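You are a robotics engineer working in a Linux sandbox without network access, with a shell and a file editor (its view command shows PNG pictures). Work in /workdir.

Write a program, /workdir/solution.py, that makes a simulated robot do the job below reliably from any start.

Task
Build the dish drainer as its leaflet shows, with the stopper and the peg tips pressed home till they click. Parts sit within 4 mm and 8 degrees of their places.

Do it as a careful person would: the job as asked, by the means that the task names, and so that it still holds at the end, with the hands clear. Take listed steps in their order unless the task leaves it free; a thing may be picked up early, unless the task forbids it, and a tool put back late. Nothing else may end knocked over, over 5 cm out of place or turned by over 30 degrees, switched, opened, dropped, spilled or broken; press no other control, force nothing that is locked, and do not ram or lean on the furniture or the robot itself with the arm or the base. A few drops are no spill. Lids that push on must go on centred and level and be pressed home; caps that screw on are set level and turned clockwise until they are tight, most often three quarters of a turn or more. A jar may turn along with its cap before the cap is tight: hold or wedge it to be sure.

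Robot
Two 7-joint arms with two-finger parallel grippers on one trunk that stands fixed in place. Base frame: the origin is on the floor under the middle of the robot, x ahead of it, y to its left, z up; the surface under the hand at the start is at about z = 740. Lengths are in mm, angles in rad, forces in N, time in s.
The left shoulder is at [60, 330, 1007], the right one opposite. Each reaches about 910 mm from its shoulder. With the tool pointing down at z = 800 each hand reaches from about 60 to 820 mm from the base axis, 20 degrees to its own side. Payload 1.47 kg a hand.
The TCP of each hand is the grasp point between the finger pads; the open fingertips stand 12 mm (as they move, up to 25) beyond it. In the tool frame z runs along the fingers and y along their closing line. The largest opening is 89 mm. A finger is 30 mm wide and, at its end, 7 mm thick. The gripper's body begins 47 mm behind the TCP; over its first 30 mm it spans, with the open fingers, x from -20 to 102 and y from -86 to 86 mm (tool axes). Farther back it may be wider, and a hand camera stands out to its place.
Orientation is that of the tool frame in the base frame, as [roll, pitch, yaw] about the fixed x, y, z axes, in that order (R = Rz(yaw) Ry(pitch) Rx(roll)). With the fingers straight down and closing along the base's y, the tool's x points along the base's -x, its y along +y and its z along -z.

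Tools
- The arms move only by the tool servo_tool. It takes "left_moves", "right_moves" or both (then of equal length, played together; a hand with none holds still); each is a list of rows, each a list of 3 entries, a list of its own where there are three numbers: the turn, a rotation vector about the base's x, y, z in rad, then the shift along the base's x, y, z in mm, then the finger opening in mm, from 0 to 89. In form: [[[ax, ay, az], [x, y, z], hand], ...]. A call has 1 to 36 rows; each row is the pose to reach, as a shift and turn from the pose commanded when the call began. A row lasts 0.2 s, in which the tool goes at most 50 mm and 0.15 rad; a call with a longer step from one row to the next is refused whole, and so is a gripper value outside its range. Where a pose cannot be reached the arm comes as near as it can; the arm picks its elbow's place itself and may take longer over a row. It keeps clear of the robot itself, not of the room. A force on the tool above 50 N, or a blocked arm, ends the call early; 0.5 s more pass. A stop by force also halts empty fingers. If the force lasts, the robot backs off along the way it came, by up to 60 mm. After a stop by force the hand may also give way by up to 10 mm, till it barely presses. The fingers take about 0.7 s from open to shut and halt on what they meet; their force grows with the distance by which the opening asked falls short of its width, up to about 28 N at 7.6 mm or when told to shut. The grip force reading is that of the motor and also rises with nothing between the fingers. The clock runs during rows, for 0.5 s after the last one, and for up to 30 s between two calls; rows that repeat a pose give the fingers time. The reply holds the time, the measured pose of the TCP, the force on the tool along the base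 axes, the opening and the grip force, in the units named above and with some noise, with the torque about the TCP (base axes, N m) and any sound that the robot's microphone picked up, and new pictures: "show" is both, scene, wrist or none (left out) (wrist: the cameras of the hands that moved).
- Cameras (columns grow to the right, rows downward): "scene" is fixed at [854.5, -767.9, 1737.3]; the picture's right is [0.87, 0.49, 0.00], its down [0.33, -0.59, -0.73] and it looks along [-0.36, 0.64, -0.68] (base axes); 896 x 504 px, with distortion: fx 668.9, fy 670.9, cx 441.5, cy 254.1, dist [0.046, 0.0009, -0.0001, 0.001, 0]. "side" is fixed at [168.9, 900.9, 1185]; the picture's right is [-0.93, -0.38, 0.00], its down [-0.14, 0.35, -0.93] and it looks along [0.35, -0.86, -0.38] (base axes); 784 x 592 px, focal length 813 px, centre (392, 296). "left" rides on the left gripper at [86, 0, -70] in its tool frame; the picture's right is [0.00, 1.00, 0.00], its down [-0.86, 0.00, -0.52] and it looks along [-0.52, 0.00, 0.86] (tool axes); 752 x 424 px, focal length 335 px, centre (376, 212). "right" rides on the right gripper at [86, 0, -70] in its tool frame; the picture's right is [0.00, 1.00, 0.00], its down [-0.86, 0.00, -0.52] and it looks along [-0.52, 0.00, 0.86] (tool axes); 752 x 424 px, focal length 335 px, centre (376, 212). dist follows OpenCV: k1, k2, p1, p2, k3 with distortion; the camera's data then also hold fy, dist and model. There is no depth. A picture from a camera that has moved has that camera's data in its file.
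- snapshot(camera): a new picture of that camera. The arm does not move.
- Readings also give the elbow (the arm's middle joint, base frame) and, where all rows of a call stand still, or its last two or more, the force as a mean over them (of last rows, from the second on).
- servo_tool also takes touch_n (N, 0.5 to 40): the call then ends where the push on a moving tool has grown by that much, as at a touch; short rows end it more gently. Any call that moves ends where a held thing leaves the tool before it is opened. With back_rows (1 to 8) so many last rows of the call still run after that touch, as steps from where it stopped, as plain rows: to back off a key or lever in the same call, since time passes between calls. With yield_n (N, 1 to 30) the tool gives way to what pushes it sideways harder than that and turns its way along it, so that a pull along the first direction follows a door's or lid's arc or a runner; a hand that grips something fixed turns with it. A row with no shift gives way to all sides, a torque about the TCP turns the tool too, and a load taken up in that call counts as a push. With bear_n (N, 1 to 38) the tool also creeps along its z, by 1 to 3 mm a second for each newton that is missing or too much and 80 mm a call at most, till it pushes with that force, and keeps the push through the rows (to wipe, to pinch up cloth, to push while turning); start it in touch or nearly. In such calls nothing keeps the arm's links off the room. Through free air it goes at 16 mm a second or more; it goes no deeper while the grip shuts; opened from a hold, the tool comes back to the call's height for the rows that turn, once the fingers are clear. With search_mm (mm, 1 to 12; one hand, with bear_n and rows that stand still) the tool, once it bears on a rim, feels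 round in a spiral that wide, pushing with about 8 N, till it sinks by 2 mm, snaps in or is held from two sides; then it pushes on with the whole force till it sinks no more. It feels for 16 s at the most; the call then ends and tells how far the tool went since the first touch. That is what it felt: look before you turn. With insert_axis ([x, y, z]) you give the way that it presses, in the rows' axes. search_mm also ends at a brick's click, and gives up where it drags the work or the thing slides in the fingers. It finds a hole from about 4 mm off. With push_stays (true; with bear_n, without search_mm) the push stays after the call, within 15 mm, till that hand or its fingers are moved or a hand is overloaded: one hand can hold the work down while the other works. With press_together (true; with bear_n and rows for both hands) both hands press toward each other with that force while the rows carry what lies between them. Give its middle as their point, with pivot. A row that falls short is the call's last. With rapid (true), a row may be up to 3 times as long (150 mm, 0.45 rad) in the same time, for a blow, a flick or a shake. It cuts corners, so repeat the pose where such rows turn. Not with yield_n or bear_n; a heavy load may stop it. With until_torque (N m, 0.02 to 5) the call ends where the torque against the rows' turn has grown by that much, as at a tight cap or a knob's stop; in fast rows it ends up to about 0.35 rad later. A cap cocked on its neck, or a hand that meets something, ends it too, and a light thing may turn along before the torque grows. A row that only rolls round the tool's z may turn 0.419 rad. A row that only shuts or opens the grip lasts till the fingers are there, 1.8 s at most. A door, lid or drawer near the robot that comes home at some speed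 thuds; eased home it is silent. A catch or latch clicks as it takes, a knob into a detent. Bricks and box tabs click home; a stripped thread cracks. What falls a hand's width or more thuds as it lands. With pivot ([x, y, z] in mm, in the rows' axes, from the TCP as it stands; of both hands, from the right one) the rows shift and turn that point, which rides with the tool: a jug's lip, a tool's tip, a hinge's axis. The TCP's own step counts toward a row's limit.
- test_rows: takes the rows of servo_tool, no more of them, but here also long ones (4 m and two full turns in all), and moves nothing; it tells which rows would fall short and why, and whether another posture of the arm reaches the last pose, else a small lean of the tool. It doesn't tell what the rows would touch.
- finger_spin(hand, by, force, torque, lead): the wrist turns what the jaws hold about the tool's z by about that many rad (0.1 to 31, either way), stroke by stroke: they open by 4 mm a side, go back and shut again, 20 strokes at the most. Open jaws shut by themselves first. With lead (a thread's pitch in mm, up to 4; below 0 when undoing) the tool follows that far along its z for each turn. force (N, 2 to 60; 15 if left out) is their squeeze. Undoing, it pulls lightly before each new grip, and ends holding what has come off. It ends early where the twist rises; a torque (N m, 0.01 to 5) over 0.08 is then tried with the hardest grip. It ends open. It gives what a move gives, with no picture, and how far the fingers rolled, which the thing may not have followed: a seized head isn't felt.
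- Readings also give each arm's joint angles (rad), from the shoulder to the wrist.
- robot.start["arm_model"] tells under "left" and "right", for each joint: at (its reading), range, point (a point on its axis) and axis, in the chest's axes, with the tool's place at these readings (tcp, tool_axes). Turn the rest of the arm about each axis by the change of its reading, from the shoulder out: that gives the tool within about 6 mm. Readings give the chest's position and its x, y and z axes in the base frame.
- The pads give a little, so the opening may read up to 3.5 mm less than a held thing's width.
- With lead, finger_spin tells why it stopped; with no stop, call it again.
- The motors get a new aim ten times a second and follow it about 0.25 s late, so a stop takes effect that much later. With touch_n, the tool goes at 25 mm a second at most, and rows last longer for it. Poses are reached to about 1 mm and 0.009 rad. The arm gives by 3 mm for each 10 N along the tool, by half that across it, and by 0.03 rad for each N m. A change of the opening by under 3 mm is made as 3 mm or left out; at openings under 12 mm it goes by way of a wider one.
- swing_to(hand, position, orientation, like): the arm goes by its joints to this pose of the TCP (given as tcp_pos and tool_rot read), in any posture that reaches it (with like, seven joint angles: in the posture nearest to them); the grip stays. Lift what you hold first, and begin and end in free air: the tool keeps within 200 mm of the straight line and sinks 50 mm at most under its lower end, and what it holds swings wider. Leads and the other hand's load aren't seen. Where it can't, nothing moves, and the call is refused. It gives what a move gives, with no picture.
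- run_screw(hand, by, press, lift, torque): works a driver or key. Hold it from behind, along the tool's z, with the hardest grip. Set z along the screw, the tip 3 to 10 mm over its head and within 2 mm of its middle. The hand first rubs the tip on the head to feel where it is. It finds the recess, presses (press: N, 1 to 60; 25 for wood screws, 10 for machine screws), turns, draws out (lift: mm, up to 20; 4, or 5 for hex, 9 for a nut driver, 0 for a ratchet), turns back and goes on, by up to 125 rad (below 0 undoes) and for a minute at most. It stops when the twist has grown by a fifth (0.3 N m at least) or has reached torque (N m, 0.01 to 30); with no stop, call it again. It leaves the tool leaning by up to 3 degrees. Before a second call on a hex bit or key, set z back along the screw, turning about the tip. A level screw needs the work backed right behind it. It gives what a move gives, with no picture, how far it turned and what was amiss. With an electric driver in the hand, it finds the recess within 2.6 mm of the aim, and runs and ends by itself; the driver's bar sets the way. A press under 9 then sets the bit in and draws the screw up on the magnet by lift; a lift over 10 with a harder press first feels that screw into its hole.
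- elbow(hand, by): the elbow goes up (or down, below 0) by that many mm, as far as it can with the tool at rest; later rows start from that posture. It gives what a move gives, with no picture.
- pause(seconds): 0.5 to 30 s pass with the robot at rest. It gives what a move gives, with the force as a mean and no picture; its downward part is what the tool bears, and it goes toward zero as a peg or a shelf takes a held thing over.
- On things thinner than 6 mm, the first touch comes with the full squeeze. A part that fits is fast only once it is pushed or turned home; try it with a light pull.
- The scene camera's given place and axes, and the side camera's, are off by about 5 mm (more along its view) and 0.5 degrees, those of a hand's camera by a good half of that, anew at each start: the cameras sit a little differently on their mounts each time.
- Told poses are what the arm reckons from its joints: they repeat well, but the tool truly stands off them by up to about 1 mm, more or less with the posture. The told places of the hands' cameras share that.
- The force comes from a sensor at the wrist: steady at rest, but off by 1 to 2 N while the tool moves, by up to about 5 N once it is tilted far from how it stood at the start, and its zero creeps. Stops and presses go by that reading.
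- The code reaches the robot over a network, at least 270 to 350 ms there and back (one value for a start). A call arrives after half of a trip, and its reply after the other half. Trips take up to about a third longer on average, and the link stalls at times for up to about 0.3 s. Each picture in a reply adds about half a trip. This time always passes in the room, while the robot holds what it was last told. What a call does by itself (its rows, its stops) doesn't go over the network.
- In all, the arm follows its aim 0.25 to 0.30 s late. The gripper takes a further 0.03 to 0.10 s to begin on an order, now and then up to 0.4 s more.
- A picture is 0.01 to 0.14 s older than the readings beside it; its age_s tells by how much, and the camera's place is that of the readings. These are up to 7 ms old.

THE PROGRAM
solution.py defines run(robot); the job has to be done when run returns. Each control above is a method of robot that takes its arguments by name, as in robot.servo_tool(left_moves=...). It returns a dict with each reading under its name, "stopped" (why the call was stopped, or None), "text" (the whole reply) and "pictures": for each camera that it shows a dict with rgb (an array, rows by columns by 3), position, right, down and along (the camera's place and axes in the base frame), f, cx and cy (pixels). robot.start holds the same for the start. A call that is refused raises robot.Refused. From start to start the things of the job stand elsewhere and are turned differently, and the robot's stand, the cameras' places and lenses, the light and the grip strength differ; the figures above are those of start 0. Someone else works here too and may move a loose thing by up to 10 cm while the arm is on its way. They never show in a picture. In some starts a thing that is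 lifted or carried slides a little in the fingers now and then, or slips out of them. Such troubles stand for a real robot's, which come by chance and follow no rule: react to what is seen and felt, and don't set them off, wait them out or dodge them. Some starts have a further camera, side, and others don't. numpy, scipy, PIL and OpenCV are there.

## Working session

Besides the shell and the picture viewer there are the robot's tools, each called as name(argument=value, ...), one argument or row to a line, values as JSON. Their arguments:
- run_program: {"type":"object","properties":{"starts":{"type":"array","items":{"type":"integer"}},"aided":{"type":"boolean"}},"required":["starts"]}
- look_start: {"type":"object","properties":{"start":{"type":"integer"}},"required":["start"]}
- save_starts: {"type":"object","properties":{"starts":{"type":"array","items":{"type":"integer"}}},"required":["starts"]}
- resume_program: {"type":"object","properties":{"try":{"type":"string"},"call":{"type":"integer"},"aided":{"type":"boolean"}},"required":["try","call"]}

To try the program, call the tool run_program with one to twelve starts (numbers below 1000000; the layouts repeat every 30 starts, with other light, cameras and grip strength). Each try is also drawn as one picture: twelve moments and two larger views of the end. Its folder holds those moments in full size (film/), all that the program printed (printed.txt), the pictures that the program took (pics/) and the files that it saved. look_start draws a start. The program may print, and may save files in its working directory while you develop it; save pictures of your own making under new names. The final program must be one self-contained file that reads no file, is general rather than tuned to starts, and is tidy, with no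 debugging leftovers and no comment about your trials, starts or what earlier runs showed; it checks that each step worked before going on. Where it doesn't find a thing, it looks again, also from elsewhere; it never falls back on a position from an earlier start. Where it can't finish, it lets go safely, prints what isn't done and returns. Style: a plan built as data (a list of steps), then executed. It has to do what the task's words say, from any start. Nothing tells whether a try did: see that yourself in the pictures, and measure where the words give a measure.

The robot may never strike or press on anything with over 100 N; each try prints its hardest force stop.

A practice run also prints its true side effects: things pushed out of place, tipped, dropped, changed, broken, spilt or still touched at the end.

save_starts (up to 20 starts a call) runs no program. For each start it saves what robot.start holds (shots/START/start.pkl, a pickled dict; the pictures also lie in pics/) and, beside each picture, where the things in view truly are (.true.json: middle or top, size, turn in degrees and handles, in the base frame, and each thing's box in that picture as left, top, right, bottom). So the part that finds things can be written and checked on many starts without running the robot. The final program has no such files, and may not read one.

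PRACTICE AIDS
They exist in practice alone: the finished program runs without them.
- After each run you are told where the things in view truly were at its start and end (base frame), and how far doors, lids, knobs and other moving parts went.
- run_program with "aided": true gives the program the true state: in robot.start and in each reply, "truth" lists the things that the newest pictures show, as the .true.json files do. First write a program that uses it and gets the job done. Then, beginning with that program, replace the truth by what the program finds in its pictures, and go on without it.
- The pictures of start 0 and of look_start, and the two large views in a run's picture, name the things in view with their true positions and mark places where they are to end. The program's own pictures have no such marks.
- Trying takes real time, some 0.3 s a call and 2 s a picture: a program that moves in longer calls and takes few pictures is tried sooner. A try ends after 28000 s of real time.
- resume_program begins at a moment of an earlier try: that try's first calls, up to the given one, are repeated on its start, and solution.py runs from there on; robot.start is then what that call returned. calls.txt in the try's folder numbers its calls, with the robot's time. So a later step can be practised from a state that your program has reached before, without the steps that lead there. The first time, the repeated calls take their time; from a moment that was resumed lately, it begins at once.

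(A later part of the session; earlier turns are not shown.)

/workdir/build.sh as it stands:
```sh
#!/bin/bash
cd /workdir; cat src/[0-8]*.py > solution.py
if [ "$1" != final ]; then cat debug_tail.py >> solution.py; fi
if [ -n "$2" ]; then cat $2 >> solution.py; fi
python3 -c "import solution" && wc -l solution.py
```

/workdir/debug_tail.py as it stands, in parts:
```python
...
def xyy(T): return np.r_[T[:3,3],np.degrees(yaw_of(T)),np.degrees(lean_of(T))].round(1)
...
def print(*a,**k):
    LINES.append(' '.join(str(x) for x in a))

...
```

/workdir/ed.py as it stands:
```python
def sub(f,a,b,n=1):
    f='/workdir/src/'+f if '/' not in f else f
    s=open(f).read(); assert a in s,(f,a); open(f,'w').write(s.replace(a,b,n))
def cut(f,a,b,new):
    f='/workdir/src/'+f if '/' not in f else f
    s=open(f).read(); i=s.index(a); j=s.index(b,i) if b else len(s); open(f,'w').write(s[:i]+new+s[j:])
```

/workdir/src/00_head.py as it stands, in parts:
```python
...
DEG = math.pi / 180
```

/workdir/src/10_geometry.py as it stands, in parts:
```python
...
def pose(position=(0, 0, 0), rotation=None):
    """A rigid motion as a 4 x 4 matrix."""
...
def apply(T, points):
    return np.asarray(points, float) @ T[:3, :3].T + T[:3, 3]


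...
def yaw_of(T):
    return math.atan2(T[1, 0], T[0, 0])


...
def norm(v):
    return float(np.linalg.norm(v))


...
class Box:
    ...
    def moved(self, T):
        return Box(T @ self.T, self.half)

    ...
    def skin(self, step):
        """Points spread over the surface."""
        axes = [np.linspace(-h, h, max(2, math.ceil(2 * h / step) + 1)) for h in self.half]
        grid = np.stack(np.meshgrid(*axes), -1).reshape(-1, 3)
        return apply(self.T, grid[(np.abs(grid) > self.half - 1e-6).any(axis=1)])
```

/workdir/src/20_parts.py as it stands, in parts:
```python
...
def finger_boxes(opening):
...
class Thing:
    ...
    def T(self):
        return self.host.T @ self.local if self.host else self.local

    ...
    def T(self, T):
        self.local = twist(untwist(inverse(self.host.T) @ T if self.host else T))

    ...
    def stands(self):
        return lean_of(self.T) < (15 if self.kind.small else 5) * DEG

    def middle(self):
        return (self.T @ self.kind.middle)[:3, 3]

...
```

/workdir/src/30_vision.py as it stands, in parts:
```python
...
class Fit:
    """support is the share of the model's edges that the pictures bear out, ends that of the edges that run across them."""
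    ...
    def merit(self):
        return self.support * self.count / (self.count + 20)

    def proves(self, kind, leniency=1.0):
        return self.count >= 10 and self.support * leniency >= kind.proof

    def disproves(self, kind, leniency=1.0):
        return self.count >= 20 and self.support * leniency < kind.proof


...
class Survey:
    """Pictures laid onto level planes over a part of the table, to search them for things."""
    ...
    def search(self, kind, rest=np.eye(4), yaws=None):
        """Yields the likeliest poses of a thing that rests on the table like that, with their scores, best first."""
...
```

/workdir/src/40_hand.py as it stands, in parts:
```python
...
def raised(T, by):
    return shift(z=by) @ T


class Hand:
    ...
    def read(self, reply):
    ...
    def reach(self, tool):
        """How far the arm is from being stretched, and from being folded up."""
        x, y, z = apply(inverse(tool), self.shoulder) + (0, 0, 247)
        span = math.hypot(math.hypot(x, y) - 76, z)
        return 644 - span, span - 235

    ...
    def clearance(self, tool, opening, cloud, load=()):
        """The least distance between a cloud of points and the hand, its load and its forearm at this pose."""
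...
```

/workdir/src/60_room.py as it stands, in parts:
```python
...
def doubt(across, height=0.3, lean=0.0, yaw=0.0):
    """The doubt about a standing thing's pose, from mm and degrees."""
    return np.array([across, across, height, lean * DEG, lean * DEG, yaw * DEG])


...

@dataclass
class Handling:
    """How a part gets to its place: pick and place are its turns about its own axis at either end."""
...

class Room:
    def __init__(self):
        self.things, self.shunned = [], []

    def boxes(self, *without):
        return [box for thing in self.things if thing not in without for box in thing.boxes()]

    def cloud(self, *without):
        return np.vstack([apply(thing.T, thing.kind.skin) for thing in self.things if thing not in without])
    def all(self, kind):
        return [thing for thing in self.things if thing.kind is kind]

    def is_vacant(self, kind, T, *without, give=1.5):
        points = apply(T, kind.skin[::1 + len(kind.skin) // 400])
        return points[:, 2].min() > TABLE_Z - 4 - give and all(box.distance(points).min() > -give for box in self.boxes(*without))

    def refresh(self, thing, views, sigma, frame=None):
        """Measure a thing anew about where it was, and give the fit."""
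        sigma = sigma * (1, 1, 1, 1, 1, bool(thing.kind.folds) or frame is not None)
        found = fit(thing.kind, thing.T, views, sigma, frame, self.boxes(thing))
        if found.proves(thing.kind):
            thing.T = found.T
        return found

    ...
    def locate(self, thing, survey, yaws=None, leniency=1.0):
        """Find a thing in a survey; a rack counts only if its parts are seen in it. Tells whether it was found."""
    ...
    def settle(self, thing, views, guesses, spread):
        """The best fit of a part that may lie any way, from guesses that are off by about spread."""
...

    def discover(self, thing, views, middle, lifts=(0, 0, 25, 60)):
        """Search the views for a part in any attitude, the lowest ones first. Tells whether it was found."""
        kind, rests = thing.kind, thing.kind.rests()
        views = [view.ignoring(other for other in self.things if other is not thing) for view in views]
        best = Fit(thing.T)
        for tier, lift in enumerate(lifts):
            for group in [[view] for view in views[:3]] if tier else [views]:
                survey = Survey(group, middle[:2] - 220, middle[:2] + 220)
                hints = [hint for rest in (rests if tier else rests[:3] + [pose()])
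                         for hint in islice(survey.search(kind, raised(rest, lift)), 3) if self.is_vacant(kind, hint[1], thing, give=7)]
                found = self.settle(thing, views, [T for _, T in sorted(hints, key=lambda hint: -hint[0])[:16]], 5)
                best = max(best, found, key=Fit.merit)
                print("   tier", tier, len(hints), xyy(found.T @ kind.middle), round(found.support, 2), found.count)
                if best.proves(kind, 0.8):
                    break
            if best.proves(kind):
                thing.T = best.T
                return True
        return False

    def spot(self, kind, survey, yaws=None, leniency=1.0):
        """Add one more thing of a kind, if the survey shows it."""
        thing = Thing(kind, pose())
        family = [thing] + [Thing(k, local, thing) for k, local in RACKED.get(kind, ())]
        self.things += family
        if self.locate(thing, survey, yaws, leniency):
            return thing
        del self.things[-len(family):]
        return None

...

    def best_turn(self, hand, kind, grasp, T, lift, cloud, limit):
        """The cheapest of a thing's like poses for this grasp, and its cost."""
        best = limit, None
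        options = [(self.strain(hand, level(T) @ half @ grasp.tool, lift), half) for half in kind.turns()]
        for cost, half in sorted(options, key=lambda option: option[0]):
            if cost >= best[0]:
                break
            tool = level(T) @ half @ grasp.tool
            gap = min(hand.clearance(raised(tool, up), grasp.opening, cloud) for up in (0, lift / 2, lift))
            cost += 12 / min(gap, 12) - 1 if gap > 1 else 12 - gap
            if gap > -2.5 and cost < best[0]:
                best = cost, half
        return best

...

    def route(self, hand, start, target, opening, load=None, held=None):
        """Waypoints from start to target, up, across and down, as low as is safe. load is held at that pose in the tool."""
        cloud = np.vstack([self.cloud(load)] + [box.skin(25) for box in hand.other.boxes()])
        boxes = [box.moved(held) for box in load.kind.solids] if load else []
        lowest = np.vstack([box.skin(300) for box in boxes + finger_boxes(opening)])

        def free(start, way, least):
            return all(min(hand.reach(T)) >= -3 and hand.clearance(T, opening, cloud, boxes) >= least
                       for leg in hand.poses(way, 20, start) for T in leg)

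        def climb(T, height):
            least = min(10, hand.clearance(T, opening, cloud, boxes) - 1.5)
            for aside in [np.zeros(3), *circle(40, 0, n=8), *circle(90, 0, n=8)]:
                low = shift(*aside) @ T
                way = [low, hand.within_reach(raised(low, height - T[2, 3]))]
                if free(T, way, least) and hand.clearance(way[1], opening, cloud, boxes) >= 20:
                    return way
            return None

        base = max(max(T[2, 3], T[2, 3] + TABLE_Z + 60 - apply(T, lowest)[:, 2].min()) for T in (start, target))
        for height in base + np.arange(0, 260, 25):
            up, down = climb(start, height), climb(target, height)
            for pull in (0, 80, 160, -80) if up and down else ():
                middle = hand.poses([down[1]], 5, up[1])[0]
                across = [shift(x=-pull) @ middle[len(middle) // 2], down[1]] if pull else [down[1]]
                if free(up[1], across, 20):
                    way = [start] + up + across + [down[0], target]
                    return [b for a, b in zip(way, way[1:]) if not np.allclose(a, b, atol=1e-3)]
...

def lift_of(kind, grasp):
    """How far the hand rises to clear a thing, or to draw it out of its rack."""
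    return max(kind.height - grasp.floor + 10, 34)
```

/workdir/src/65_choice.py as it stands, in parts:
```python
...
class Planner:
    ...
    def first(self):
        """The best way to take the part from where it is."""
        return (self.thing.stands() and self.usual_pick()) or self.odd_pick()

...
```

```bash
            cost, pick = self.best_turn(hand, grasp, self.thing.T, [pose()], self.kind.lift(grasp), self.LIMIT)
            if pick is not None:
                picks.append(Handling(grasp.cost + cost, hand, grasp, pick))
        for option in sorted(picks, key=by_cost):
            more, place = self.placing(option.hand, option.grasp, limit - option.cost)
            if place is not None:
                limit = option.cost + more
                best = replace(option, cost=limit, place=place)
            if not self.kind.small and option.cost + 3 < limit and passings < 20:
                passings += 1
                for onward in self.passes(option.hand, option.grasp, limit - option.cost)[:1]:
                    limit = option.cost + onward.cost
                    best = replace(option, cost=limit)
        return best

    @cached_property
    def takings(self):
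        """The grasps with which a hand may take the part over: to put it down, or to pass it back."""
        kind, options = self.kind, []
        likes = kind.turns()[::1 if kind.folds else 3]
        likes += [like @ kind.flip for like in likes if kind.reversible]
        for hand, grasp in product(self.hands, kind.grasps):
            cost, place = self.placing(hand, grasp, self.LIMIT)
            options += [Handling(grasp.cost + cost, hand, grasp, like, place) for like in likes if place is not None]
        for hand, side in product(self.hands, (1, -1)):
            lying = shift(z=2 * TABLE_Z) @ turn(x=side * math.pi / 2)
            options += [Handling(grasp.cost + 8, hand, grasp, pose()) for grasp in kind.odd_grasps(lying, (0, 30, -30), [6])]
        return sorted(options, key=by_cost)

    def passes(self, giver, hold, limit, last=False):
        """Ways for the other hand to take over from this grasp, the cheapest first."""
        found = []
        body = np.vstack([box.skin(12) for box in finger_boxes(hold.opening) + body_boxes(hold.opening)])
        for option in self.takings:
            if option.hand is giver or option.cost >= limit or (last and option.place is None):
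                continue
            boxes = finger_boxes(option.grasp.opening) + body_boxes(option.grasp.opening)
            points = apply(inverse(option.pick @ option.grasp.tool) @ hold.tool, body)
            gap = min(box.distance(points).min() for box in boxes)
            if gap < 10:
                continue
            cost, meeting = self.meeting(giver, hold.tool, option.pick @ option.grasp.tool)
            cost += option.cost + 60 / min(gap, 40)
            if option.place is None and cost < limit:
                cost += min([back.cost for back in self.passes(option.hand, option.grasp, limit - cost, last=True)], default=math.inf)
            if cost < limit:
                found.append(replace(option, cost=cost, meeting=meeting))
                limit = min(limit, cost + 2)
        return sorted(found, key=by_cost)

    def meeting(self, giver, giving, taking):
        """The easiest pose before the chest for a hand that gives a part, and its cost; the grasps are in the part's frame."""
        angle, normal = math.acos(np.clip(giving[:3, 2] @ taking[:3, 2], -1, 1)), np.cross(giving[:3, 2], taking[:3, 2])
        normal = unit(normal + 1e-4 * giving[:3, 1])
        between = pose((giving[:3, 3] + taking[:3, 3]) / 2, np.c_[normal, np.cross(giving[:3, 2], normal), giving[:3, 2]])
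        facing = turn(z=(1 - giver.side) * math.pi / 2) @ FINGERS_DOWN
        best = math.inf, None
        for yaw, forward, share in product((0, -30, 30), (0, 25, 50), (1 / 2, 1 / 3, 2 / 3)):
            part = (upright(giver.shoulder[0] + 380, 0, giver.shoulder[2], yaw * DEG) @ turn(y=-forward * DEG)
                    @ facing @ turn(x=-share * angle) @ inverse(between))
            tools = (giver, part @ giving), (giver.other, part @ taking)
            cost = sum(self.room.strain(hand, tool, 0) + 3 * tool[2, 1] ** 4 + max(0, -tool[2, 0]) for hand, tool in tools)
            if cost < best[0]:
                best = cost, part @ giving
        return best


EOF
printf '\n\n' >> src/60_room.py
sed -i 's/^from dataclasses import dataclass, field/from dataclasses import dataclass, field, replace\nfrom functools import cached_property/' src/00_head.py
cat > src/70_job.py <<'EOF'
# ---------------------------------------------------------------- the job

LOOKOUTS = [np.array([x, y, TABLE_Z]) for x in (420, 740) for y in (0, -320, 320)]


class Job:
    def __init__(self, robot):
        self.robot = robot
        self.hands = left, right = Hand(robot, "left", 1), Hand(robot, "right", -1)
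        left.other, right.other = right, left
        self.room, self.tray, self.placed = Room(), None, {}

    def load(self, hand):
        return next(iter(self.room.carried_by(hand)), None)

    def way(self, hand, target):
        if not self.tray:
            return [target]
        load = self.load(hand)
        return self.room.route(hand, hand.aim, target, max(hand.opening, hand.asked), load, load and load.local)

    def park(self, hand):
        if not hand.is_at(hand.home):
            for waypoint in self.way(hand, hand.home):
                hand.move(waypoint)
            hand.unwind()

    def travel(self, hand, target):
        if not self.load(hand.other):
            self.park(hand.other)
        if hand.wound and not self.load(hand):
            self.park(hand)
        way = self.way(hand, target)
        if way and not hand.can_follow(way):
            self.park(hand)
            way = self.way(hand, target)
        for waypoint in way:
            hand.move(waypoint)

    def can_travel(self, hand, target):
        try:
            way = self.way(hand, target)
        except Trouble:
            return False
        return min(hand.reach(target)) > 0 and (not way or hand.can_follow(way))

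    def look_at(self, hand, point, distance, heading=0.0, tilt=0.0):
        self.travel(hand, hand.within_reach(hand.viewpoint(point, distance, heading, tilt * DEG)))
        return hand.look()

    def review(self, point, distance):
        """Pictures of a point from up to four sides, taken from this distance where there is room for it."""
        hand, views = min(self.hands, key=lambda h: norm(h.shoulder - point)), []
        self.park(hand.other)
        hand.asked = 89.0
        for spin, tilt in ((0, 31), (60, 8), (-60, 8), (20, 55)):
            heading = hand.facing(point) + hand.side * spin * DEG
            for farther in (0, 50, 100, 160):
                tool = hand.within_reach(hand.viewpoint(point, distance + farther, heading, tilt * DEG))
                if self.can_travel(hand, tool):
                    self.travel(hand, tool)
                    views.append(hand.look())
                    break
        if not views:
            raise Trouble("there is no place to look from")
        return views

    def survey(self):
        """Find the tray and everything around it."""
        room, views = self.room, []
        for hand in self.hands:
            hand.asked = 14.0
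            self.park(hand)
        for heading in (0, -20, 20):
            views += [self.look_at(hand, (x, y * hand.side, TABLE_Z), distance, heading * DEG, tilt) for hand in self.hands
                      for x, y, distance, tilt in ((400, 370, 400, 31), (400, 150, 400, 31), (700, 130, 430, 51), (700, 340, 430, 51))]
            self.tray = room.spot(TRAY, Survey(views, *WORK_AREA), np.arange(-125, -55, 1.0) * DEG, leniency=1.6)
            if self.tray:
                break
        else:
            raise Trouble("the tray is nowhere to be seen")
        for hand in self.hands[::-1]:
            views += self.calibrate(hand, views)
        behind = apply(self.tray.T, (0, 200, 0))[:2]
        room.spot(LEAFLET, Survey(views, behind - (130, 230), behind + (260, 230)), yaw_of(self.tray.T) + np.arange(-30, 30, 1.0) * DEG)
        for point in [None] + LOOKOUTS:
            survey = Survey(views if point is None else self.review(point, 330), *WORK_AREA)
            for kind, wanted in STOCK:
                for _ in range(wanted - len(room.all(kind))):
                    room.spot(kind, survey)
            if all(len(room.all(kind)) == wanted for kind, wanted in STOCK):
                return

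    def calibrate(self, hand, earlier):
        middle = self.tray.T[:3, 3]
        views = [self.look_at(hand, middle, distance, hand.facing(middle) + hand.side * spin * DEG, tilt)
                 for distance, spin, tilt in ((310, -95, 0), (300, -30, 25), (310, 95, 0), (330, 20, 55))]
        self.tray.T = fit(TRAY, self.tray.T, views + [view for view in earlier if view.hand is hand], doubt(5, 1, 0.1, 1),
                          mount_sigma=(3, 3, 3, 0.006, 0.006, 0.006)).T
        return views

    def follow_tray(self, view):
        seen = fit(TRAY, self.tray.T, [view], doubt(1, 0.2, yaw=0.2), hiding=self.room.boxes(self.tray))
        if seen.count >= 100 and seen.support >= 0.6:
            self.tray.T = seen.T
        elif seen.count >= 200 and seen.support < 0.25:
            raise Trouble("the tray is not where it was")

    def view_from_aside(self, hand, point):
        """A list with a picture of a point at a hand, taken along its closing line by the other hand; empty if none can be had."""
        other, options = hand.other, []
        for distance, side, angle, (about, tilt) in product((320, 390, 460), (1, -1), (50, 75, 120), ((0, -20), (180, 80))):
            tool = other.viewpoint(point, distance, heading_of(hand.T) + (side * angle + about) * DEG, tilt * DEG)
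            options.append((distance / 100 + abs(angle - 90) / 45 + self.room.strain(other, tool, 0), tool))
        for cost, tool in sorted(options, key=lambda option: option[0]):
            if cost < math.inf and self.can_travel(other, tool):
                self.travel(other, tool)
                view = other.look()
                seen = fit(TRAY, self.tray.T, [view], doubt(1.5, 0.5, yaw=0.3), hiding=self.room.boxes(self.tray))
                if seen.proves(TRAY):
                    view.tool = self.tray.T @ inverse(seen.T) @ view.tool
                self.park(other)
                return [view]
        return []

    def goal(self, step):
        """The place of a step's part, going by the parts that it rests on."""
        nominal = self.tray.T @ step.place
        offs = [untwist(inverse(nominal) @ self.placed[under].T @ inverse(under.place) @ step.place)
                for under in step.on if under in self.placed]
        return nominal @ twist(np.mean(offs, axis=0)) if offs else nominal

    def is_home(self, step, thing):
        off = inverse(self.goal(step)) @ thing.T
        askew = abs(wrap(yaw_of(off), math.pi)) if step.kind.folds else 0
        return norm(off[:2, 3]) < 3 and abs(off[2, 3]) < 2.5 and max(askew, lean_of(off)) < 7 * DEG

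    def recognise(self, thing, views):
        """Look for a part in the free places of the racks and of the tray. Tells whether it is in one."""
        room, kind = self.room, thing.kind
        seats = [(rack, rack.T @ half @ local) for rack in room.things for k, local in RACKED.get(rack.kind, ()) if k is kind
                 for half in rack.kind.turns()]
        seats += [(self.tray, self.goal(step)) for step in PLAN if step.kind is kind and step not in self.placed]
        fits = [(fit(kind, T, views, doubt(0.7, 3, 1.5, 0.5 * bool(kind.folds)), hiding=room.boxes()), host) for host, T in seats]
        found, host = max(fits, key=lambda pair: pair[0].merit(), default=(Fit(thing.T), None))
        if found.proves(kind, 0.85):
            thing.attach(host)
            thing.T = found.T
        return found.proves(kind, 0.85)

    def inspect(self, thing):
        """Make sure from close by how a part lies. Tells whether it is really there."""
        room, kind = self.room, thing.kind
        room.things.append(thing)
        try:
            views = self.review(thing.middle(), max(190, 1.4 * kind.size))
        finally:
            room.things.remove(thing)
        guesses = [thing.T, thing.T @ kind.flip]
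        if kind.small:
            guesses += [upright(*thing.middle(), yaw * DEG) @ turn(y=lean * DEG) @ inverse(kind.middle)
                        for lean in (0, 45, 90, 115) for yaw in (range(0, 360, 30) if lean else [0])]
        found = room.settle(thing, views, guesses, 2.5)
        thing.T = found.T @ kind.flip if kind.reversible and found.T[2, 2] < 0 else found.T
        if thing.stands():
            thing.T = fit(kind, level(thing.T), views, doubt(1.5, 1.5, yaw=bool(kind.folds)), hiding=room.boxes()).T
        print("   inspected", xyy(thing.T @ kind.middle), round(found.support, 2), found.count)
        return found.proves(kind, 0.85)

    def search(self, thing):
        """Look for a part around its last place, then all over the table. It is forgotten if it is not found."""
        room = self.room
        thing.attach(None)
        room.things.remove(thing)
        for point in [np.r_[thing.middle()[:2], TABLE_Z]] + LOOKOUTS:
            views = self.review(point, 350)
            room.revise(views, point)
            views = [view.ignoring(room.things) for view in views]
            NOTES.append((thing.kind.name,thing.T,[v.n for v in views],[(t.kind.name,t.T) for t in room.things]))
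            if self.recognise(thing, views) or (room.discover(thing, views, point) and self.inspect(thing)):
                room.things.append(thing)
                print("  FOUND", thing.kind.name, xyy(thing.T @ thing.kind.middle), thing.host and thing.host.kind.name)
                for step in PLAN:
                    if step.kind is thing.kind and step not in self.placed and self.is_home(step, thing):
                        self.placed[step] = thing
                return
        print("  LOST", thing.kind.name)

    def choose(self, step):
        """The part to take for a step, and how. One that lies about goes before those that stand ready."""
        loose = [thing for thing in self.room.all(step.kind) if thing not in self.placed.values()]
        options = []
        for thing in sorted(loose, key=lambda t: (t.stands(), t.host is not self.tray, t.T[0, 3])):
            handling = Planner(self.room, self.hands, thing, self.goal(step), step.entry).first()
            if handling:
                options.append((handling.cost - (0 if thing.stands() else 25), thing, handling))
                if thing.stands():
                    break
        return min(options, key=lambda option: option[0], default=(0, None, None))[1:]

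    def carry_out(self, step):
        for _ in range(6):
            if step in self.placed or any(under not in self.placed for under in step.on):
                return
            thing, handling = self.choose(step)
            if not thing:
                print("  TROUBLE no part or no grasp")
                return
            attempts = [Attempt(self, step, thing, handling)]
            try:
                attempts[0].pick()
                while attempts[-1].turn is None:
                    attempts.append(attempts[-1].offer(last=len(attempts) > 1))
                    attempts[-1].pick(giver=attempts[-2])
                attempts[-1].put()
                attempts[-1].let_go()
                self.placed[step] = thing
            except (Trouble, self.robot.Refused) as trouble:
                print("  TROUBLE", trouble)
                for attempt in attempts[::-1]:
                    attempt.abandon()
                self.search(thing)

    def audit(self):
        """Look at all that has been placed once more."""
        views = self.review(self.tray.T[:3, 3], 340)
        self.room.refresh(self.tray, views, doubt(1.5, yaw=0.5))
        for step, thing in list(self.placed.items()):
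            seen = self.room.refresh(thing, views, doubt(0.5, 0.7, 1, 0.5))
            print("  audit", step.words[:9], round(seen.support, 2), seen.count, (untwist(inverse(self.goal(step)) @ thing.T) * (1, 1, 1, 57.3, 57.3, 57.3)).round(1))
            if seen.disproves(step.kind, 1.5) or not self.is_home(step, thing):
                del self.placed[step]
                self.search(thing)


NUDGES = sorted(product(1.3 * np.arange(-3, 4), 1.3 * np.arange(-2, 3), 1.6 * np.arange(-2, 3)),
                key=lambda n: n[0] ** 2 + 1.5 * n[1] ** 2 + 0.5 * n[2] ** 2)[:15]
SETTLING = np.array([0.8, 0.5, 0.8, 0.1 * DEG, 0.7 * DEG, 0.1 * DEG])


class Attempt:
    """One hand's go at a part: it takes it, and puts it at its place or passes it on."""

    def __init__(self, job, step, thing, handling):
        self.job, self.room, self.step, self.thing, self.kind = job, job.room, step, thing, thing.kind
        self.hand, self.grasp, self.turn = handling.hand, handling.grasp, handling.place
        self.lift, self.least_ends = self.kind.lift(self.grasp), 0.45 if self.kind.small else 0.6
        self.held = self.seen_as = inverse(self.grasp.tool)
        self.at_part, self.origin = False, None
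        thing.T = thing.T @ handling.pick
        self.upright = self.grasp.usual and handling.meeting is None
        print("  pick", self.hand.name, 'usual' if self.grasp.usual else 'ODD', xyy(self.grasp.tool), round(handling.cost, 1), round(math.degrees(heading_of(self.on_part()))), 'pass' if self.turn is None else '')

    def on_part(self, back=0.0):
        """The tool's pose for the grasp, drawn back by so much."""
        T = self.thing.T
        if not self.upright:
            return T @ self.grasp.backed(back)
        return raised(pose((T @ self.grasp.tool)[:3, 3], (level(T) @ self.grasp.tool)[:3, :3]), back)

    def over_goal(self, height):
        """The tool's pose that holds the part so high over its place."""
        return raised(self.job.goal(self.step) @ self.turn @ inverse(self.thing.local), height)

    def height(self):
        return self.thing.T[2, 3] - self.job.goal(self.step)[2, 3]

    def holds(self):
        return max(self.grasp.width - 4.5, 1.2) < self.hand.opening < self.grasp.width + 1.5

    def check_hold(self):
        if not self.holds():
            raise Trouble(f"the {self.kind.name} has left the fingers")

    def confirm(self):
        """Check that the part is where it was, and measure it."""
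        room, thing, views = self.room, self.thing, [self.hand.look()]
        kind, host, before, frame = thing.kind, thing.host, thing.T, shift(*thing.middle())
        if host is self.hand.other:
            gone = room.refresh(thing, views, doubt(1.2, 1.2, 0.7, 0.7), frame).disproves(kind)
        elif host:
            gone = not room.refresh(host, views, doubt(1, yaw=0.3)).proves(host.kind)
            gone &= room.refresh(thing, views, doubt(0.4, lean=0.5, yaw=0.5)).disproves(kind)
        else:
            gone = room.refresh(thing, views, doubt(2, yaw=1.5), None if thing.stands() else frame).disproves(kind)
            gone |= norm(untwist(inverse(before) @ thing.T) / doubt(3, 3, 3, 2 if thing.stands() else 3)) > 1
        if gone:
            raise Trouble(f"the {kind.name} is not where it was")

    def pick(self, giver=None):
        hand, thing = self.hand, self.thing
        hand.asked = self.grasp.opening
        self.job.travel(hand, hand.within_reach(self.on_part(max(self.lift, 60))))
        self.confirm()
        hand.move(self.on_part(self.lift))
        self.at_part = True
        if not hand.feel(self.on_part(), 6) and (self.upright or norm(hand.T[:3, 3] - self.on_part()[:3, 3]) > 2):
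            self.room.shunned.append((hand, self.on_part()))
            raise Trouble("the fingers met something")
        self.confirm()
        hand.grip(self.grasp.width - 12, level(thing.T) @ self.grasp.tool if self.upright else self.on_part())
        print("  gripped", hand.opening, hand.force)
        if not self.holds():
            raise Trouble(f"the fingers did not close on the {self.kind.name}")
        rise, self.origin = self.lift if thing.stands() else 5, None if giver else thing.T
        thing.host, thing.local = hand, self.held
        if giver:
            giver.release()
        elif not hand.feel(raised(hand.aim, rise), 15):
            raise Trouble(f"the {self.kind.name} does not come free")
        self.check_hold()

    def measure_odd(self):
        """Find how a part sits in an odd grasp. Tells whether that is about as believed."""
        thing, view, before = self.thing, self.hand.look(), self.thing.T
        self.check_hold()
        pinch = view.tool @ shift(z=fingertip(self.grasp.width) - 4)
        guesses = [pinch @ turn(*axis * angle * DEG) @ inverse(pinch) @ before for axis in (AHEAD, SIDEWAYS) for angle in range(-42, 43, 6)]
        found = self.room.settle(thing, [view], guesses, 2)
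        print("  odd", (untwist(inverse(pinch) @ found.T @ inverse(before) @ pinch) * (1, 1, 1, 57.3, 57.3, 57.3)).round(1), round(found.support, 2), found.count)
        if found.proves(self.kind):
            thing.T = found.T
        return norm(rotvec(inverse(before) @ thing.T)) < 8 * DEG

    def offer(self, last):
        """Hold the part out to the other hand, and give that hand's attempt."""
        job, hand, thing = self.job, self.hand, self.thing
        for _ in range(3):
            planner = Planner(self.room, job.hands, thing, job.goal(self.step), self.step.entry)
            for handling in planner.passes(hand, replace(self.grasp, tool=inverse(thing.local)), 2 * planner.LIMIT, last):
                taking = handling.meeting @ thing.local @ handling.pick @ handling.grasp.tool
                if job.can_travel(hand, handling.meeting) and hand.other.can_follow([taking]):
                    break
            else:
                break
            job.travel(hand, handling.meeting)
            if self.measure_odd():
                return Attempt(job, self.step, thing, handling)
        raise Trouble(f"the {self.kind.name} cannot be passed on")

    def measure(self):
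        """Look at the part and its place. Tells whether it still sits in the fingers as it did."""
        thing, view = self.thing, self.hand.look()
        self.check_hold()
        self.job.follow_tray(view)
        for under in self.step.on:
            self.room.refresh(self.job.placed[under], [view], doubt(0.3, 0.3, 0.3, 0.2))
        seen = fit(thing.kind, view.tool @ self.held, [view], SETTLING, view.tool, self.room.boxes(thing))
        thing.T = seen.T
        slide = norm(untwist(thing.local @ inverse(self.seen_as)) / SETTLING)
        return seen.ends >= self.least_ends and slide < (3.2 if thing.kind is HOLDER else 2.2)

    def measure_afresh(self):
        """Find how a part that has slid sits now, with the help of the other hand's camera."""
        hand, thing, kind = self.hand, self.thing, self.kind
        hand.feel(hand.within_reach(raised(hand.aim, max(0, self.step.entry + 45 - self.height()))), 15)
        aside = [] if kind.small else self.job.view_from_aside(hand, apply(thing.T, (0, 0, 0.3 * kind.height)))
        own = hand.look()
        self.check_hold()
        frame, hiding = upright(*own.tool[:3, 3], heading_of(own.tool)), self.room.boxes(thing)
        gripped = inverse(frame) @ own.tool @ inverse(self.grasp.tool)
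        sigma = SETTLING * ((0.6, 1, 2, 1, 1, 1) if kind.small else (1.5, 1, 2, 2, 2, 2))
        sigma += 0 if self.grasp.usual else doubt(0.7, 0, 1, 1)
        fits = [fit(kind, frame @ shift(z=-down) @ turn(y=swing * DEG) @ gripped, [own] + aside, sigma, frame, hiding)
                for down in range(-3, 25, 3) for swing in ([0] if kind.small else range(-18, 19, 3))]
        best = max(fits, key=lambda f: f.support + f.ends / 2 - norm(untwist(inverse(frame) @ f.T @ inverse(gripped)) / SETTLING) / 400)
        if not best.proves(kind):
            raise Trouble(f"it is not clear how the {kind.name} sits in the fingers")
        thing.T = best.T
        print("  afresh", len(aside), (untwist(thing.local @ self.grasp.tool) * (1, 1, 1, 57.3, 57.3, 57.3)).round(1), round(best.support, 2), round(best.ends, 2))
        alone = fit(kind, thing.T, [own], SETTLING, own.tool, hiding)
        self.held, self.seen_as, self.least_ends = thing.local, inverse(own.tool) @ alone.T, min(self.least_ends, 0.6 * alone.ends)

    def line_up(self):
        """Bring the part close over its place. Tells whether it sits in the fingers as believed."""
        entry, heading = self.step.entry, heading_of(self.over_goal(0))
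        back = 15 if self.kind.small else 0
        self.job.travel(self.hand, shift(-back * math.cos(heading), -back * math.sin(heading)) @ self.over_goal(entry + 25))
        return self.measure() and self.hand.feel(self.over_goal(entry + 3), 3) | (self.height() < entry + 5) and self.measure()

    def enter(self, nudges):
        """Lower the part gently, at one nudge after the other. Tells whether it went in."""
        hand, step = self.hand, self.step
        length = step.kind.skin[:, :2].max()
        for ahead, aside, swing in nudges if step.kind.folds else nudges[:1]:
            near = upright(*self.job.goal(step)[:3, 3], heading_of(hand.T)) @ shift(x=length)
            nudge = near @ upright(ahead, aside, 0, swing / (2 * length)) @ inverse(near)
            hand.move(nudge @ self.over_goal(max(self.height(), step.entry + 2.5)))
            free = hand.feel(nudge @ self.over_goal(step.entry - 5), 3, step=1)
            print("  probe", free, round(self.height() - step.entry, 1), hand.force, (inverse(self.job.goal(self.step)) @ self.thing.T)[:2, 3].round(1))
            if not step.kind.folds and len(nudges) > 1 and self.height() > step.entry - 2:
                hand.press(step.press, search_mm=5)
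                print("  searched", round(self.height() - step.entry, 1), hand.force, (inverse(self.job.goal(self.step)) @ self.thing.T)[:2, 3].round(1))
            self.check_hold()
            if self.height() < step.entry - 2:
                return True
            if self.height() > step.entry + 3:
                return False
            hand.move(raised(hand.aim, 3))
        return False

    def seat(self):
        """Push the part home. Tells whether it got there."""
        hand, step = self.hand, self.step
        if "snap" not in hand.heard:
            hand.feel(raised(hand.aim, -self.height() - 6), 8, step=3)
            print("  touch at", round(self.height(), 1), hand.force, (inverse(self.job.goal(step)) @ self.thing.T)[:2, 3].round(1))
        for force in (step.press, 1.25 * step.press):
            if "snap" in hand.heard if step.clicks else abs(self.height()) < 2.5:
                return True
            hand.press(force)
            print("  pressed to", round(self.height(), 1), hand.force, hand.heard)
        if step.clicks:
            return "snap" in hand.heard
        return self.height() < 0.3 * step.entry

    def put(self):
        self.hand.heard = ""
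        for go in range(4):
            if go:
                self.measure_afresh()
            if self.line_up() and self.enter(NUDGES if go else NUDGES[:1]) and self.seat():
                return
        raise Trouble(f"the {self.kind.name} does not go home")

    def release(self):
        """Open the fingers and draw them clear of the part."""
        hand = self.hand
        hand.grip(self.grasp.opening)
        if self.thing.host is hand:
            self.thing.attach(None)
        back = raised(hand.aim, self.lift) if self.upright else hand.aim @ inverse(self.grasp.tool) @ self.grasp.backed(self.lift + 15)
        self.at_part = False
        hand.move(back if min(hand.reach(back)) > -3 else hand.within_reach(back))

    def let_go(self):
        """Leave the part at its place, and check that it stays there."""
        job, step, thing = self.job, self.step, self.thing
        self.release()
        thing.attach(job.tray)
        thing.T = job.goal(step)
        seen = self.room.refresh(thing, [self.hand.look()], doubt(0.7, 1.5, 1, 1))
        off = untwist(inverse(job.tray.T @ step.place) @ thing.T)
        print("  rests", off[:3].round(1), np.degrees(off[3:]).round(1), round(seen.support, 2))
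        if step.clicks:
            thing.T = job.goal(step)
        elif seen.disproves(self.kind) or not job.is_home(step, thing):
            raise Trouble(f"the {self.kind.name} is not seen at its place")

    def abandon(self):
        """Let go safely. A part that is still held is set down, where it came from if possible."""
        hand, thing = self.hand, self.thing
        if thing.host is hand:
            hand.grip(hand.asked)
            if self.holds():
                hand.feel(hand.within_reach(raised(hand.aim, max(0, self.step.entry + 25 - self.height()))), 15)
                if self.origin is not None:
                    over = raised(self.origin @ inverse(thing.local), self.lift)
                    if self.job.can_travel(hand, over):
                        self.job.travel(hand, over)
                hand.feel(raised(hand.aim, TABLE_Z - 2 - lowest(self.kind.solids, thing.T)), 4)
        if self.at_part:
            self.release()


def run(robot):
    job = Job(robot)
    try:
        job.survey()
        for _ in range(2):
            for step in PLAN:
                if step not in job.placed:
                    print(step.words)
                    job.carry_out(step)
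            job.audit()
            if len(job.placed) == len(PLAN):
                break
        for hand in job.hands:
            job.park(hand)
    except Trouble as trouble:
        print("Stopped:", trouble)
        raise
    print("DONE")


EOF
cat > /tmp/e.py <<'EOF'
from ed import *
sub('30_vision.py','''    def disproves(self, kind):
        return self.count >= 20 and self.support < kind.proof''','''    def disproves(self, kind, leniency=1.0):
        return self.count >= 20 and self.support * leniency < kind.proof''')
EOF
python3 /tmp/e.py; ./build.sh
cat > t13.py <<'EOF'
from t11 import *
import lib
class Rb: pass
def hands_of(R):
    rb=Rb(); rb.start=dict(R.start); rb.start['pictures']={n:dict(right=(1,0,0),down=(0,1,0),along=(0,0,1),position=(0,0,0)) for n in('left','right')}
    L,Rr=Hand(rb,'left',1),Hand(rb,'right',-1); L.other,Rr.other=Rr,L; return L,Rr
def show(h): return '%s %s %s cost %.1f %s'%(h.hand.name,'usual' if h.grasp.usual else 'odd',xyy(h.pick@h.grasp.tool),h.cost,'pass' if h.place is None else 'put')
def plan(room,hands,th,goal,entry):
    t=time.time(); p=Planner(room,hands,th,goal,entry); h=p.first(); out=[]
    if h: out.append('tilt %d'%np.degrees(math.atan2((th.T@h.grasp.tool)[2,0],-(th.T@h.grasp.tool)[2,2])))
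    k=0
    while h:
        out.append(show(h))
        if h.place is not None: break
        h=(p.passes(h.hand,h.grasp,80,k>0) or [None])[0]; k+=1
    return ' | '.join(out) or 'NONE', round(time.time()-t,1)
if __name__=='__main__':
  sel=[int(a) for a in sys.argv[1].split(',')] if sys.argv[1]!='-' else None
  for R,(name,T,ns,known) in cases(sys.argv[2:]):
    if sel and ns[0] not in sel: continue
    room=Room(); room.things=[Thing(KINDS[n],t) for n,t in known]; th=Thing(KINDS[name],T)
    views=[R.view(n).ignoring(room.things) for n in ns]; t=time.time()
    ok=room.discover(th,views,T[:3,3]); room.things.append(th)
    print(R.d[5:],ns[0],name,ok,xyy(th.T@th.kind.middle),round(time.time()-t,1),'s',flush=True)
    tray=room.all(TRAY)[0]; step=next(s for s in PLAN if s.kind is th.kind and not any(norm(t.T[:3,3]-(tray.T@s.place)[:3,3])<8 for t in room.all(th.kind)))
    print('     ',*plan(room,hands_of(R),th,tray.T@step.place,step.entry),flush=True)
EOF
timeout 570 python3 t13.py 155,250,285,164,187,265,344 '020*' '021*'
```

```text
1891 solution.py
   tier 0 10 [284.    8.9 748.9 -95.7  76.3] 0.87 333
020_start14 155 rail True [284.    8.9 748.9 -95.7  76.3] 3.9 sTraceback (most recent call last):
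  File "/tmp/e.py", line 102, in <module>
    sub('10_geometry.py','''# ---------------------------------------------------------------- the hand's shape''','''def lowest(boxes, T):
    ~~~^^^^^^^^^^^^^^^^^^^^^^^^^^^^^^^^^^^^^^^^^^^^^^^^^^^^^^^^^^^^^^^^^^^^^^^^^^^^^^^^^^^^^^^^^^^^^^^^^^^^^^^^^^^^^^^^^^^^^^^^^^^^^^^^^^^^
        """The height of the lowest corner of boxes that ride on a pose."""
        ^^^^^^^^^^^^^^^^^^^^^^^^^^^^^^^^^^^^^^^^^^^^^^^^^^^^^^^^^^^^^^^^^^^
    ...<2 lines>...
    
    
    # ---------------------------------------------------------------- the hand's shape''')
    ^^^^^^^^^^^^^^^^^^^^^^^^^^^^^^^^^^^^^^^^^^^^^^^^^^^^^^^^^^^^^^^^^^^^^^^^^^^^^^^^^^^^^^^
  File "/workdir/ed.py", line 3, in sub
    s=open(f).read(); assert a in s,(f,a); open(f,'w').write(s.replace(a,b,n))
                             ^^^^^^
AssertionError: ('/workdir/src/10_geometry.py', "# ---------------------------------------------------------------- the hand's shape")
Traceback (most recent call last):
  File "/workdir/t13.py", line 26, in <module>
    print('     ',*plan(room,hands_of(R),th,tray.T@step.place,step.entry),flush=True)
                   ~~~~^^^^^^^^^^^^^^^^^^^^^^^^^^^^^^^^^^^^^^^^^^^^^^^^^^
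  File "/workdir/t13.py", line 9, in plan
    t=time.time(); p=Planner(room,hands,th,goal,entry); h=p.first(); out=[]
                                                          ~~~~~~~^^
  File "/workdir/src/65_choice.py", line 56, in first
    return (self.thing.stands() and self.usual_pick()) or self.odd_pick()
                                                          ~~~~~~~~~~~~~^^
  File "/workdir/src/65_choice.py", line 70, in odd_pick
    for grasp, hand in product(self.kind.odd_grasps(self.thing.T), self.hands):
                               ~~~~~~~~~~~~~~~~~~~~^^^^^^^^^^^^^^
  File "/workdir/src/20_parts.py", line 121, in odd_grasps
    sunk = TABLE_Z + 0.3 - lowest(finger_boxes(span.width) + finger_boxes(grasp.opening), tool)
                           ^^^^^^
NameError: name 'lowest' is not defined
```

```bash
cd /workdir; grep -n "hand's shape" src/*; cat > /tmp/e.py <<'EOF'
from ed import *
s=open('src/10_geometry.py').read().rstrip('\n')
open('src/10_geometry.py','w').write(s+'''


def lowest(boxes, T):
    """The height of the lowest corner of boxes that ride on a pose."""
    return min(box.T[2, 3] - np.abs(box.T[2, :3]) @ box.half for box in (box.moved(T) for box in boxes))


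''')
cut('60_room.py','@dataclass\nclass Handling','class Room','')
cut('60_room.py','    def discover(self','    def spot(self','''    def discover(self, thing, views, middle):
        """Search the views for a part in any attitude, the lowest ones first. Tells whether it was found."""
        kind, rests, best = thing.kind, thing.kind.rests(), Fit(thing.T)
        searches = [(views, rests[:3] + [pose()])]
        searches += [([view], [raised(rest, lift) for rest in rests]) for lift in (0, 30) for view in views[:3]]
        for group, poses in searches:
            survey = Survey(group, middle[:2] - 220, middle[:2] + 220)
            hints = [hint for T in poses for hint in islice(survey.search(kind, T), 3) if self.is_vacant(kind, hint[1], give=7)]
            found = self.settle(thing, views, [T for _, T in sorted(hints, key=lambda hint: -hint[0])[:16]], 5)
            best = max(best, found, key=Fit.merit)
            print("   tier", len(hints), xyy(found.T @ kind.middle), round(found.support, 2), found.count)
            if best.merit() > 0.6:
                break
        thing.T = best.T
        return best.proves(kind)

    def revise(self, views, middle):
        """Bring what stands around a point up to date."""
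        survey = Survey(views, middle[:2] - 330, middle[:2] + 330)
        for thing in self.things:
            if not thing.host and thing.stands() and norm(thing.T[:3, 3] - middle) < 250:
                if self.refresh(thing, views, doubt(1.5, yaw=0.7)).disproves(thing.kind):
                    self.locate(thing, survey, yaw_of(thing.T) + np.arange(-35, 35) * DEG if thing.kind.folds == 1 else None)

''')
cut('60_room.py','    def best_turn(self','    def route(self','')
cut('60_room.py','\n\ndef lift_of(',None,'\n\n')
sub('60_room.py','''        lowest = np.vstack([box.skin(300) for box in boxes + finger_boxes(opening)])

        def free(start, way, least):
            return all(min(hand.reach(T)) >= -3 and hand.clearance(T, opening, cloud, boxes) >= least
                       for leg in hand.poses(way, 20, start) for T in leg)
''','''
        def free(start, way, least):
            return all(min(hand.reach(T)) >= -3 and hand.clearance(T, opening, cloud, boxes) >= least
                       for leg in hand.poses(way, 20 if least >= 10 else 7, start) for T in leg)
''')
sub('60_room.py','apply(T, lowest)[:, 2].min())','lowest(boxes + finger_boxes(opening), T))')
EOF
python3 /tmp/e.py; ./build.sh; timeout 570 python3 t13.py 155,250,285,164,187,265,344 '020*' '021*'
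```

```text
src/20_parts.py:1:# ---------------------------------------------------------------- the hand's shape
1853 solution.py
   tier 10 [284.    8.9 748.9 -95.7  76.3] 0.87 333
020_start14 155 rail True [284.    8.9 748.9 -95.7  76.3] 3.8 s
      NONE 0.0
   tier 12 [283.3 -38.1 757.9 -94.4  96. ] 0.48 206
   tier 20 [283.  -38.2 757.1 -94.2  96.8] 0.48 205
   tier 21 [541.1  -6.4 770.6 -88.8  67.9] 0.28 203
   tier 27 [282.9 -38.2 756.8 -94.1  97.2] 0.48 203
   tier 27 [286.  -38.4 763.6  83.3  93.8] 0.47 212
   tier 27 [ 488.7 -333.7  834.6  -42.5  177.6] 0.25 204
   tier 27 [285.9 -38.5 763.4  83.3  93.6] 0.47 211
020_start14 250 peg True [283.  -38.2 757.1 -94.2  96.8] 33.5 s
      tilt 0 | left odd [-14.8   0.1  12.2  -0.2  83.2] cost 4.9 pass | right usual [ -0.   -0.   94.9 135.  180. ] cost 3.4 put 7.8
   tier 12 [ 411.4 -190.9  760.9   76.2   74.1] 0.66 179
   tier 22 [283.8 -48.5 761.2 -82.5 109.7] 0.49 155
   tier 9 [ 405.9 -235.5  797.5   -0.3    6.7] 0.39 63
   tier 27 [ 411.3 -190.8  760.8   76.2   74.1] 0.65 179
   tier 27 [ 427.  -164.2  831.5  -68.4  153.8] 0.58 125
   tier 27 [ 454.2 -134.2  809.7  -78.8  134.1] 0.25 191
   tier 27 [ 413.5 -192.8  766.3   81.1   82.2] 0.59 183
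020_start14 285 peg True [ 411.4 -190.9  760.9   76.2   74.1] 32.0 s
      tilt 0 | right odd [-15.7  -0.1  18.5   0.4 105.9] cost 6.1 pass | left usual [  3.6  -0.   98.5 180.  160. ] cost 4.4 put 6.3
   tier 10 [424.6 -65.3 754.6  90.7  92.9] 0.7 477
020_start15 164 rail True [424.6 -65.3 754.6  90.7  92.9] 4.0 s
      tilt 0 | right odd [75.6 14.  10.  -2.5 90. ] cost 21.7 pass | left usual [-0. -0. -9. -0.  0.] cost 5.8 put 12.4
   tier 11 [316.8 435.8 743.9  88.3  90.3] 0.85 321
020_start17 187 hoop True [316.8 435.8 743.9  88.3  90.3] 3.5 s
      tilt -14 | left odd [ 50.   25.5  18.4 -90.  104.7] cost 14.3 pass | right usual [ 30.3   0.   97.9   0.  150. ] cost 8.9 put 4.2
   tier 4 [589.1 272.1 765.8 120.6  89.7] 0.41 536
   tier 83 [558.4 253.9 766.  -59.2  89.3] 0.8 453
020_start17 265 hoop True [558.4 253.9 766.  -59.2  89.3] 31.2 s
      tilt 59 | left odd [-50.   22.9  54.2  90.  150.7] cost 22.1 put 6.5
   tier 7 [ 561.3 -121.7  752.3   13.8  100.6] 0.91 336
021_start16 344 divider True [ 561.3 -121.7  752.3   13.8  100.6] 2.3 s
      tilt 0 | left odd [ 0.  16.5 32.9 90.  79.4] cost 5.3 pass | right usual [  0.    0.  114.5   0.  180. ] cost 3.9 put 6.5/workdir/src/65_choice.py:52: RuntimeWarning: invalid value encountered in scalar add
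  return more + cost, place
```

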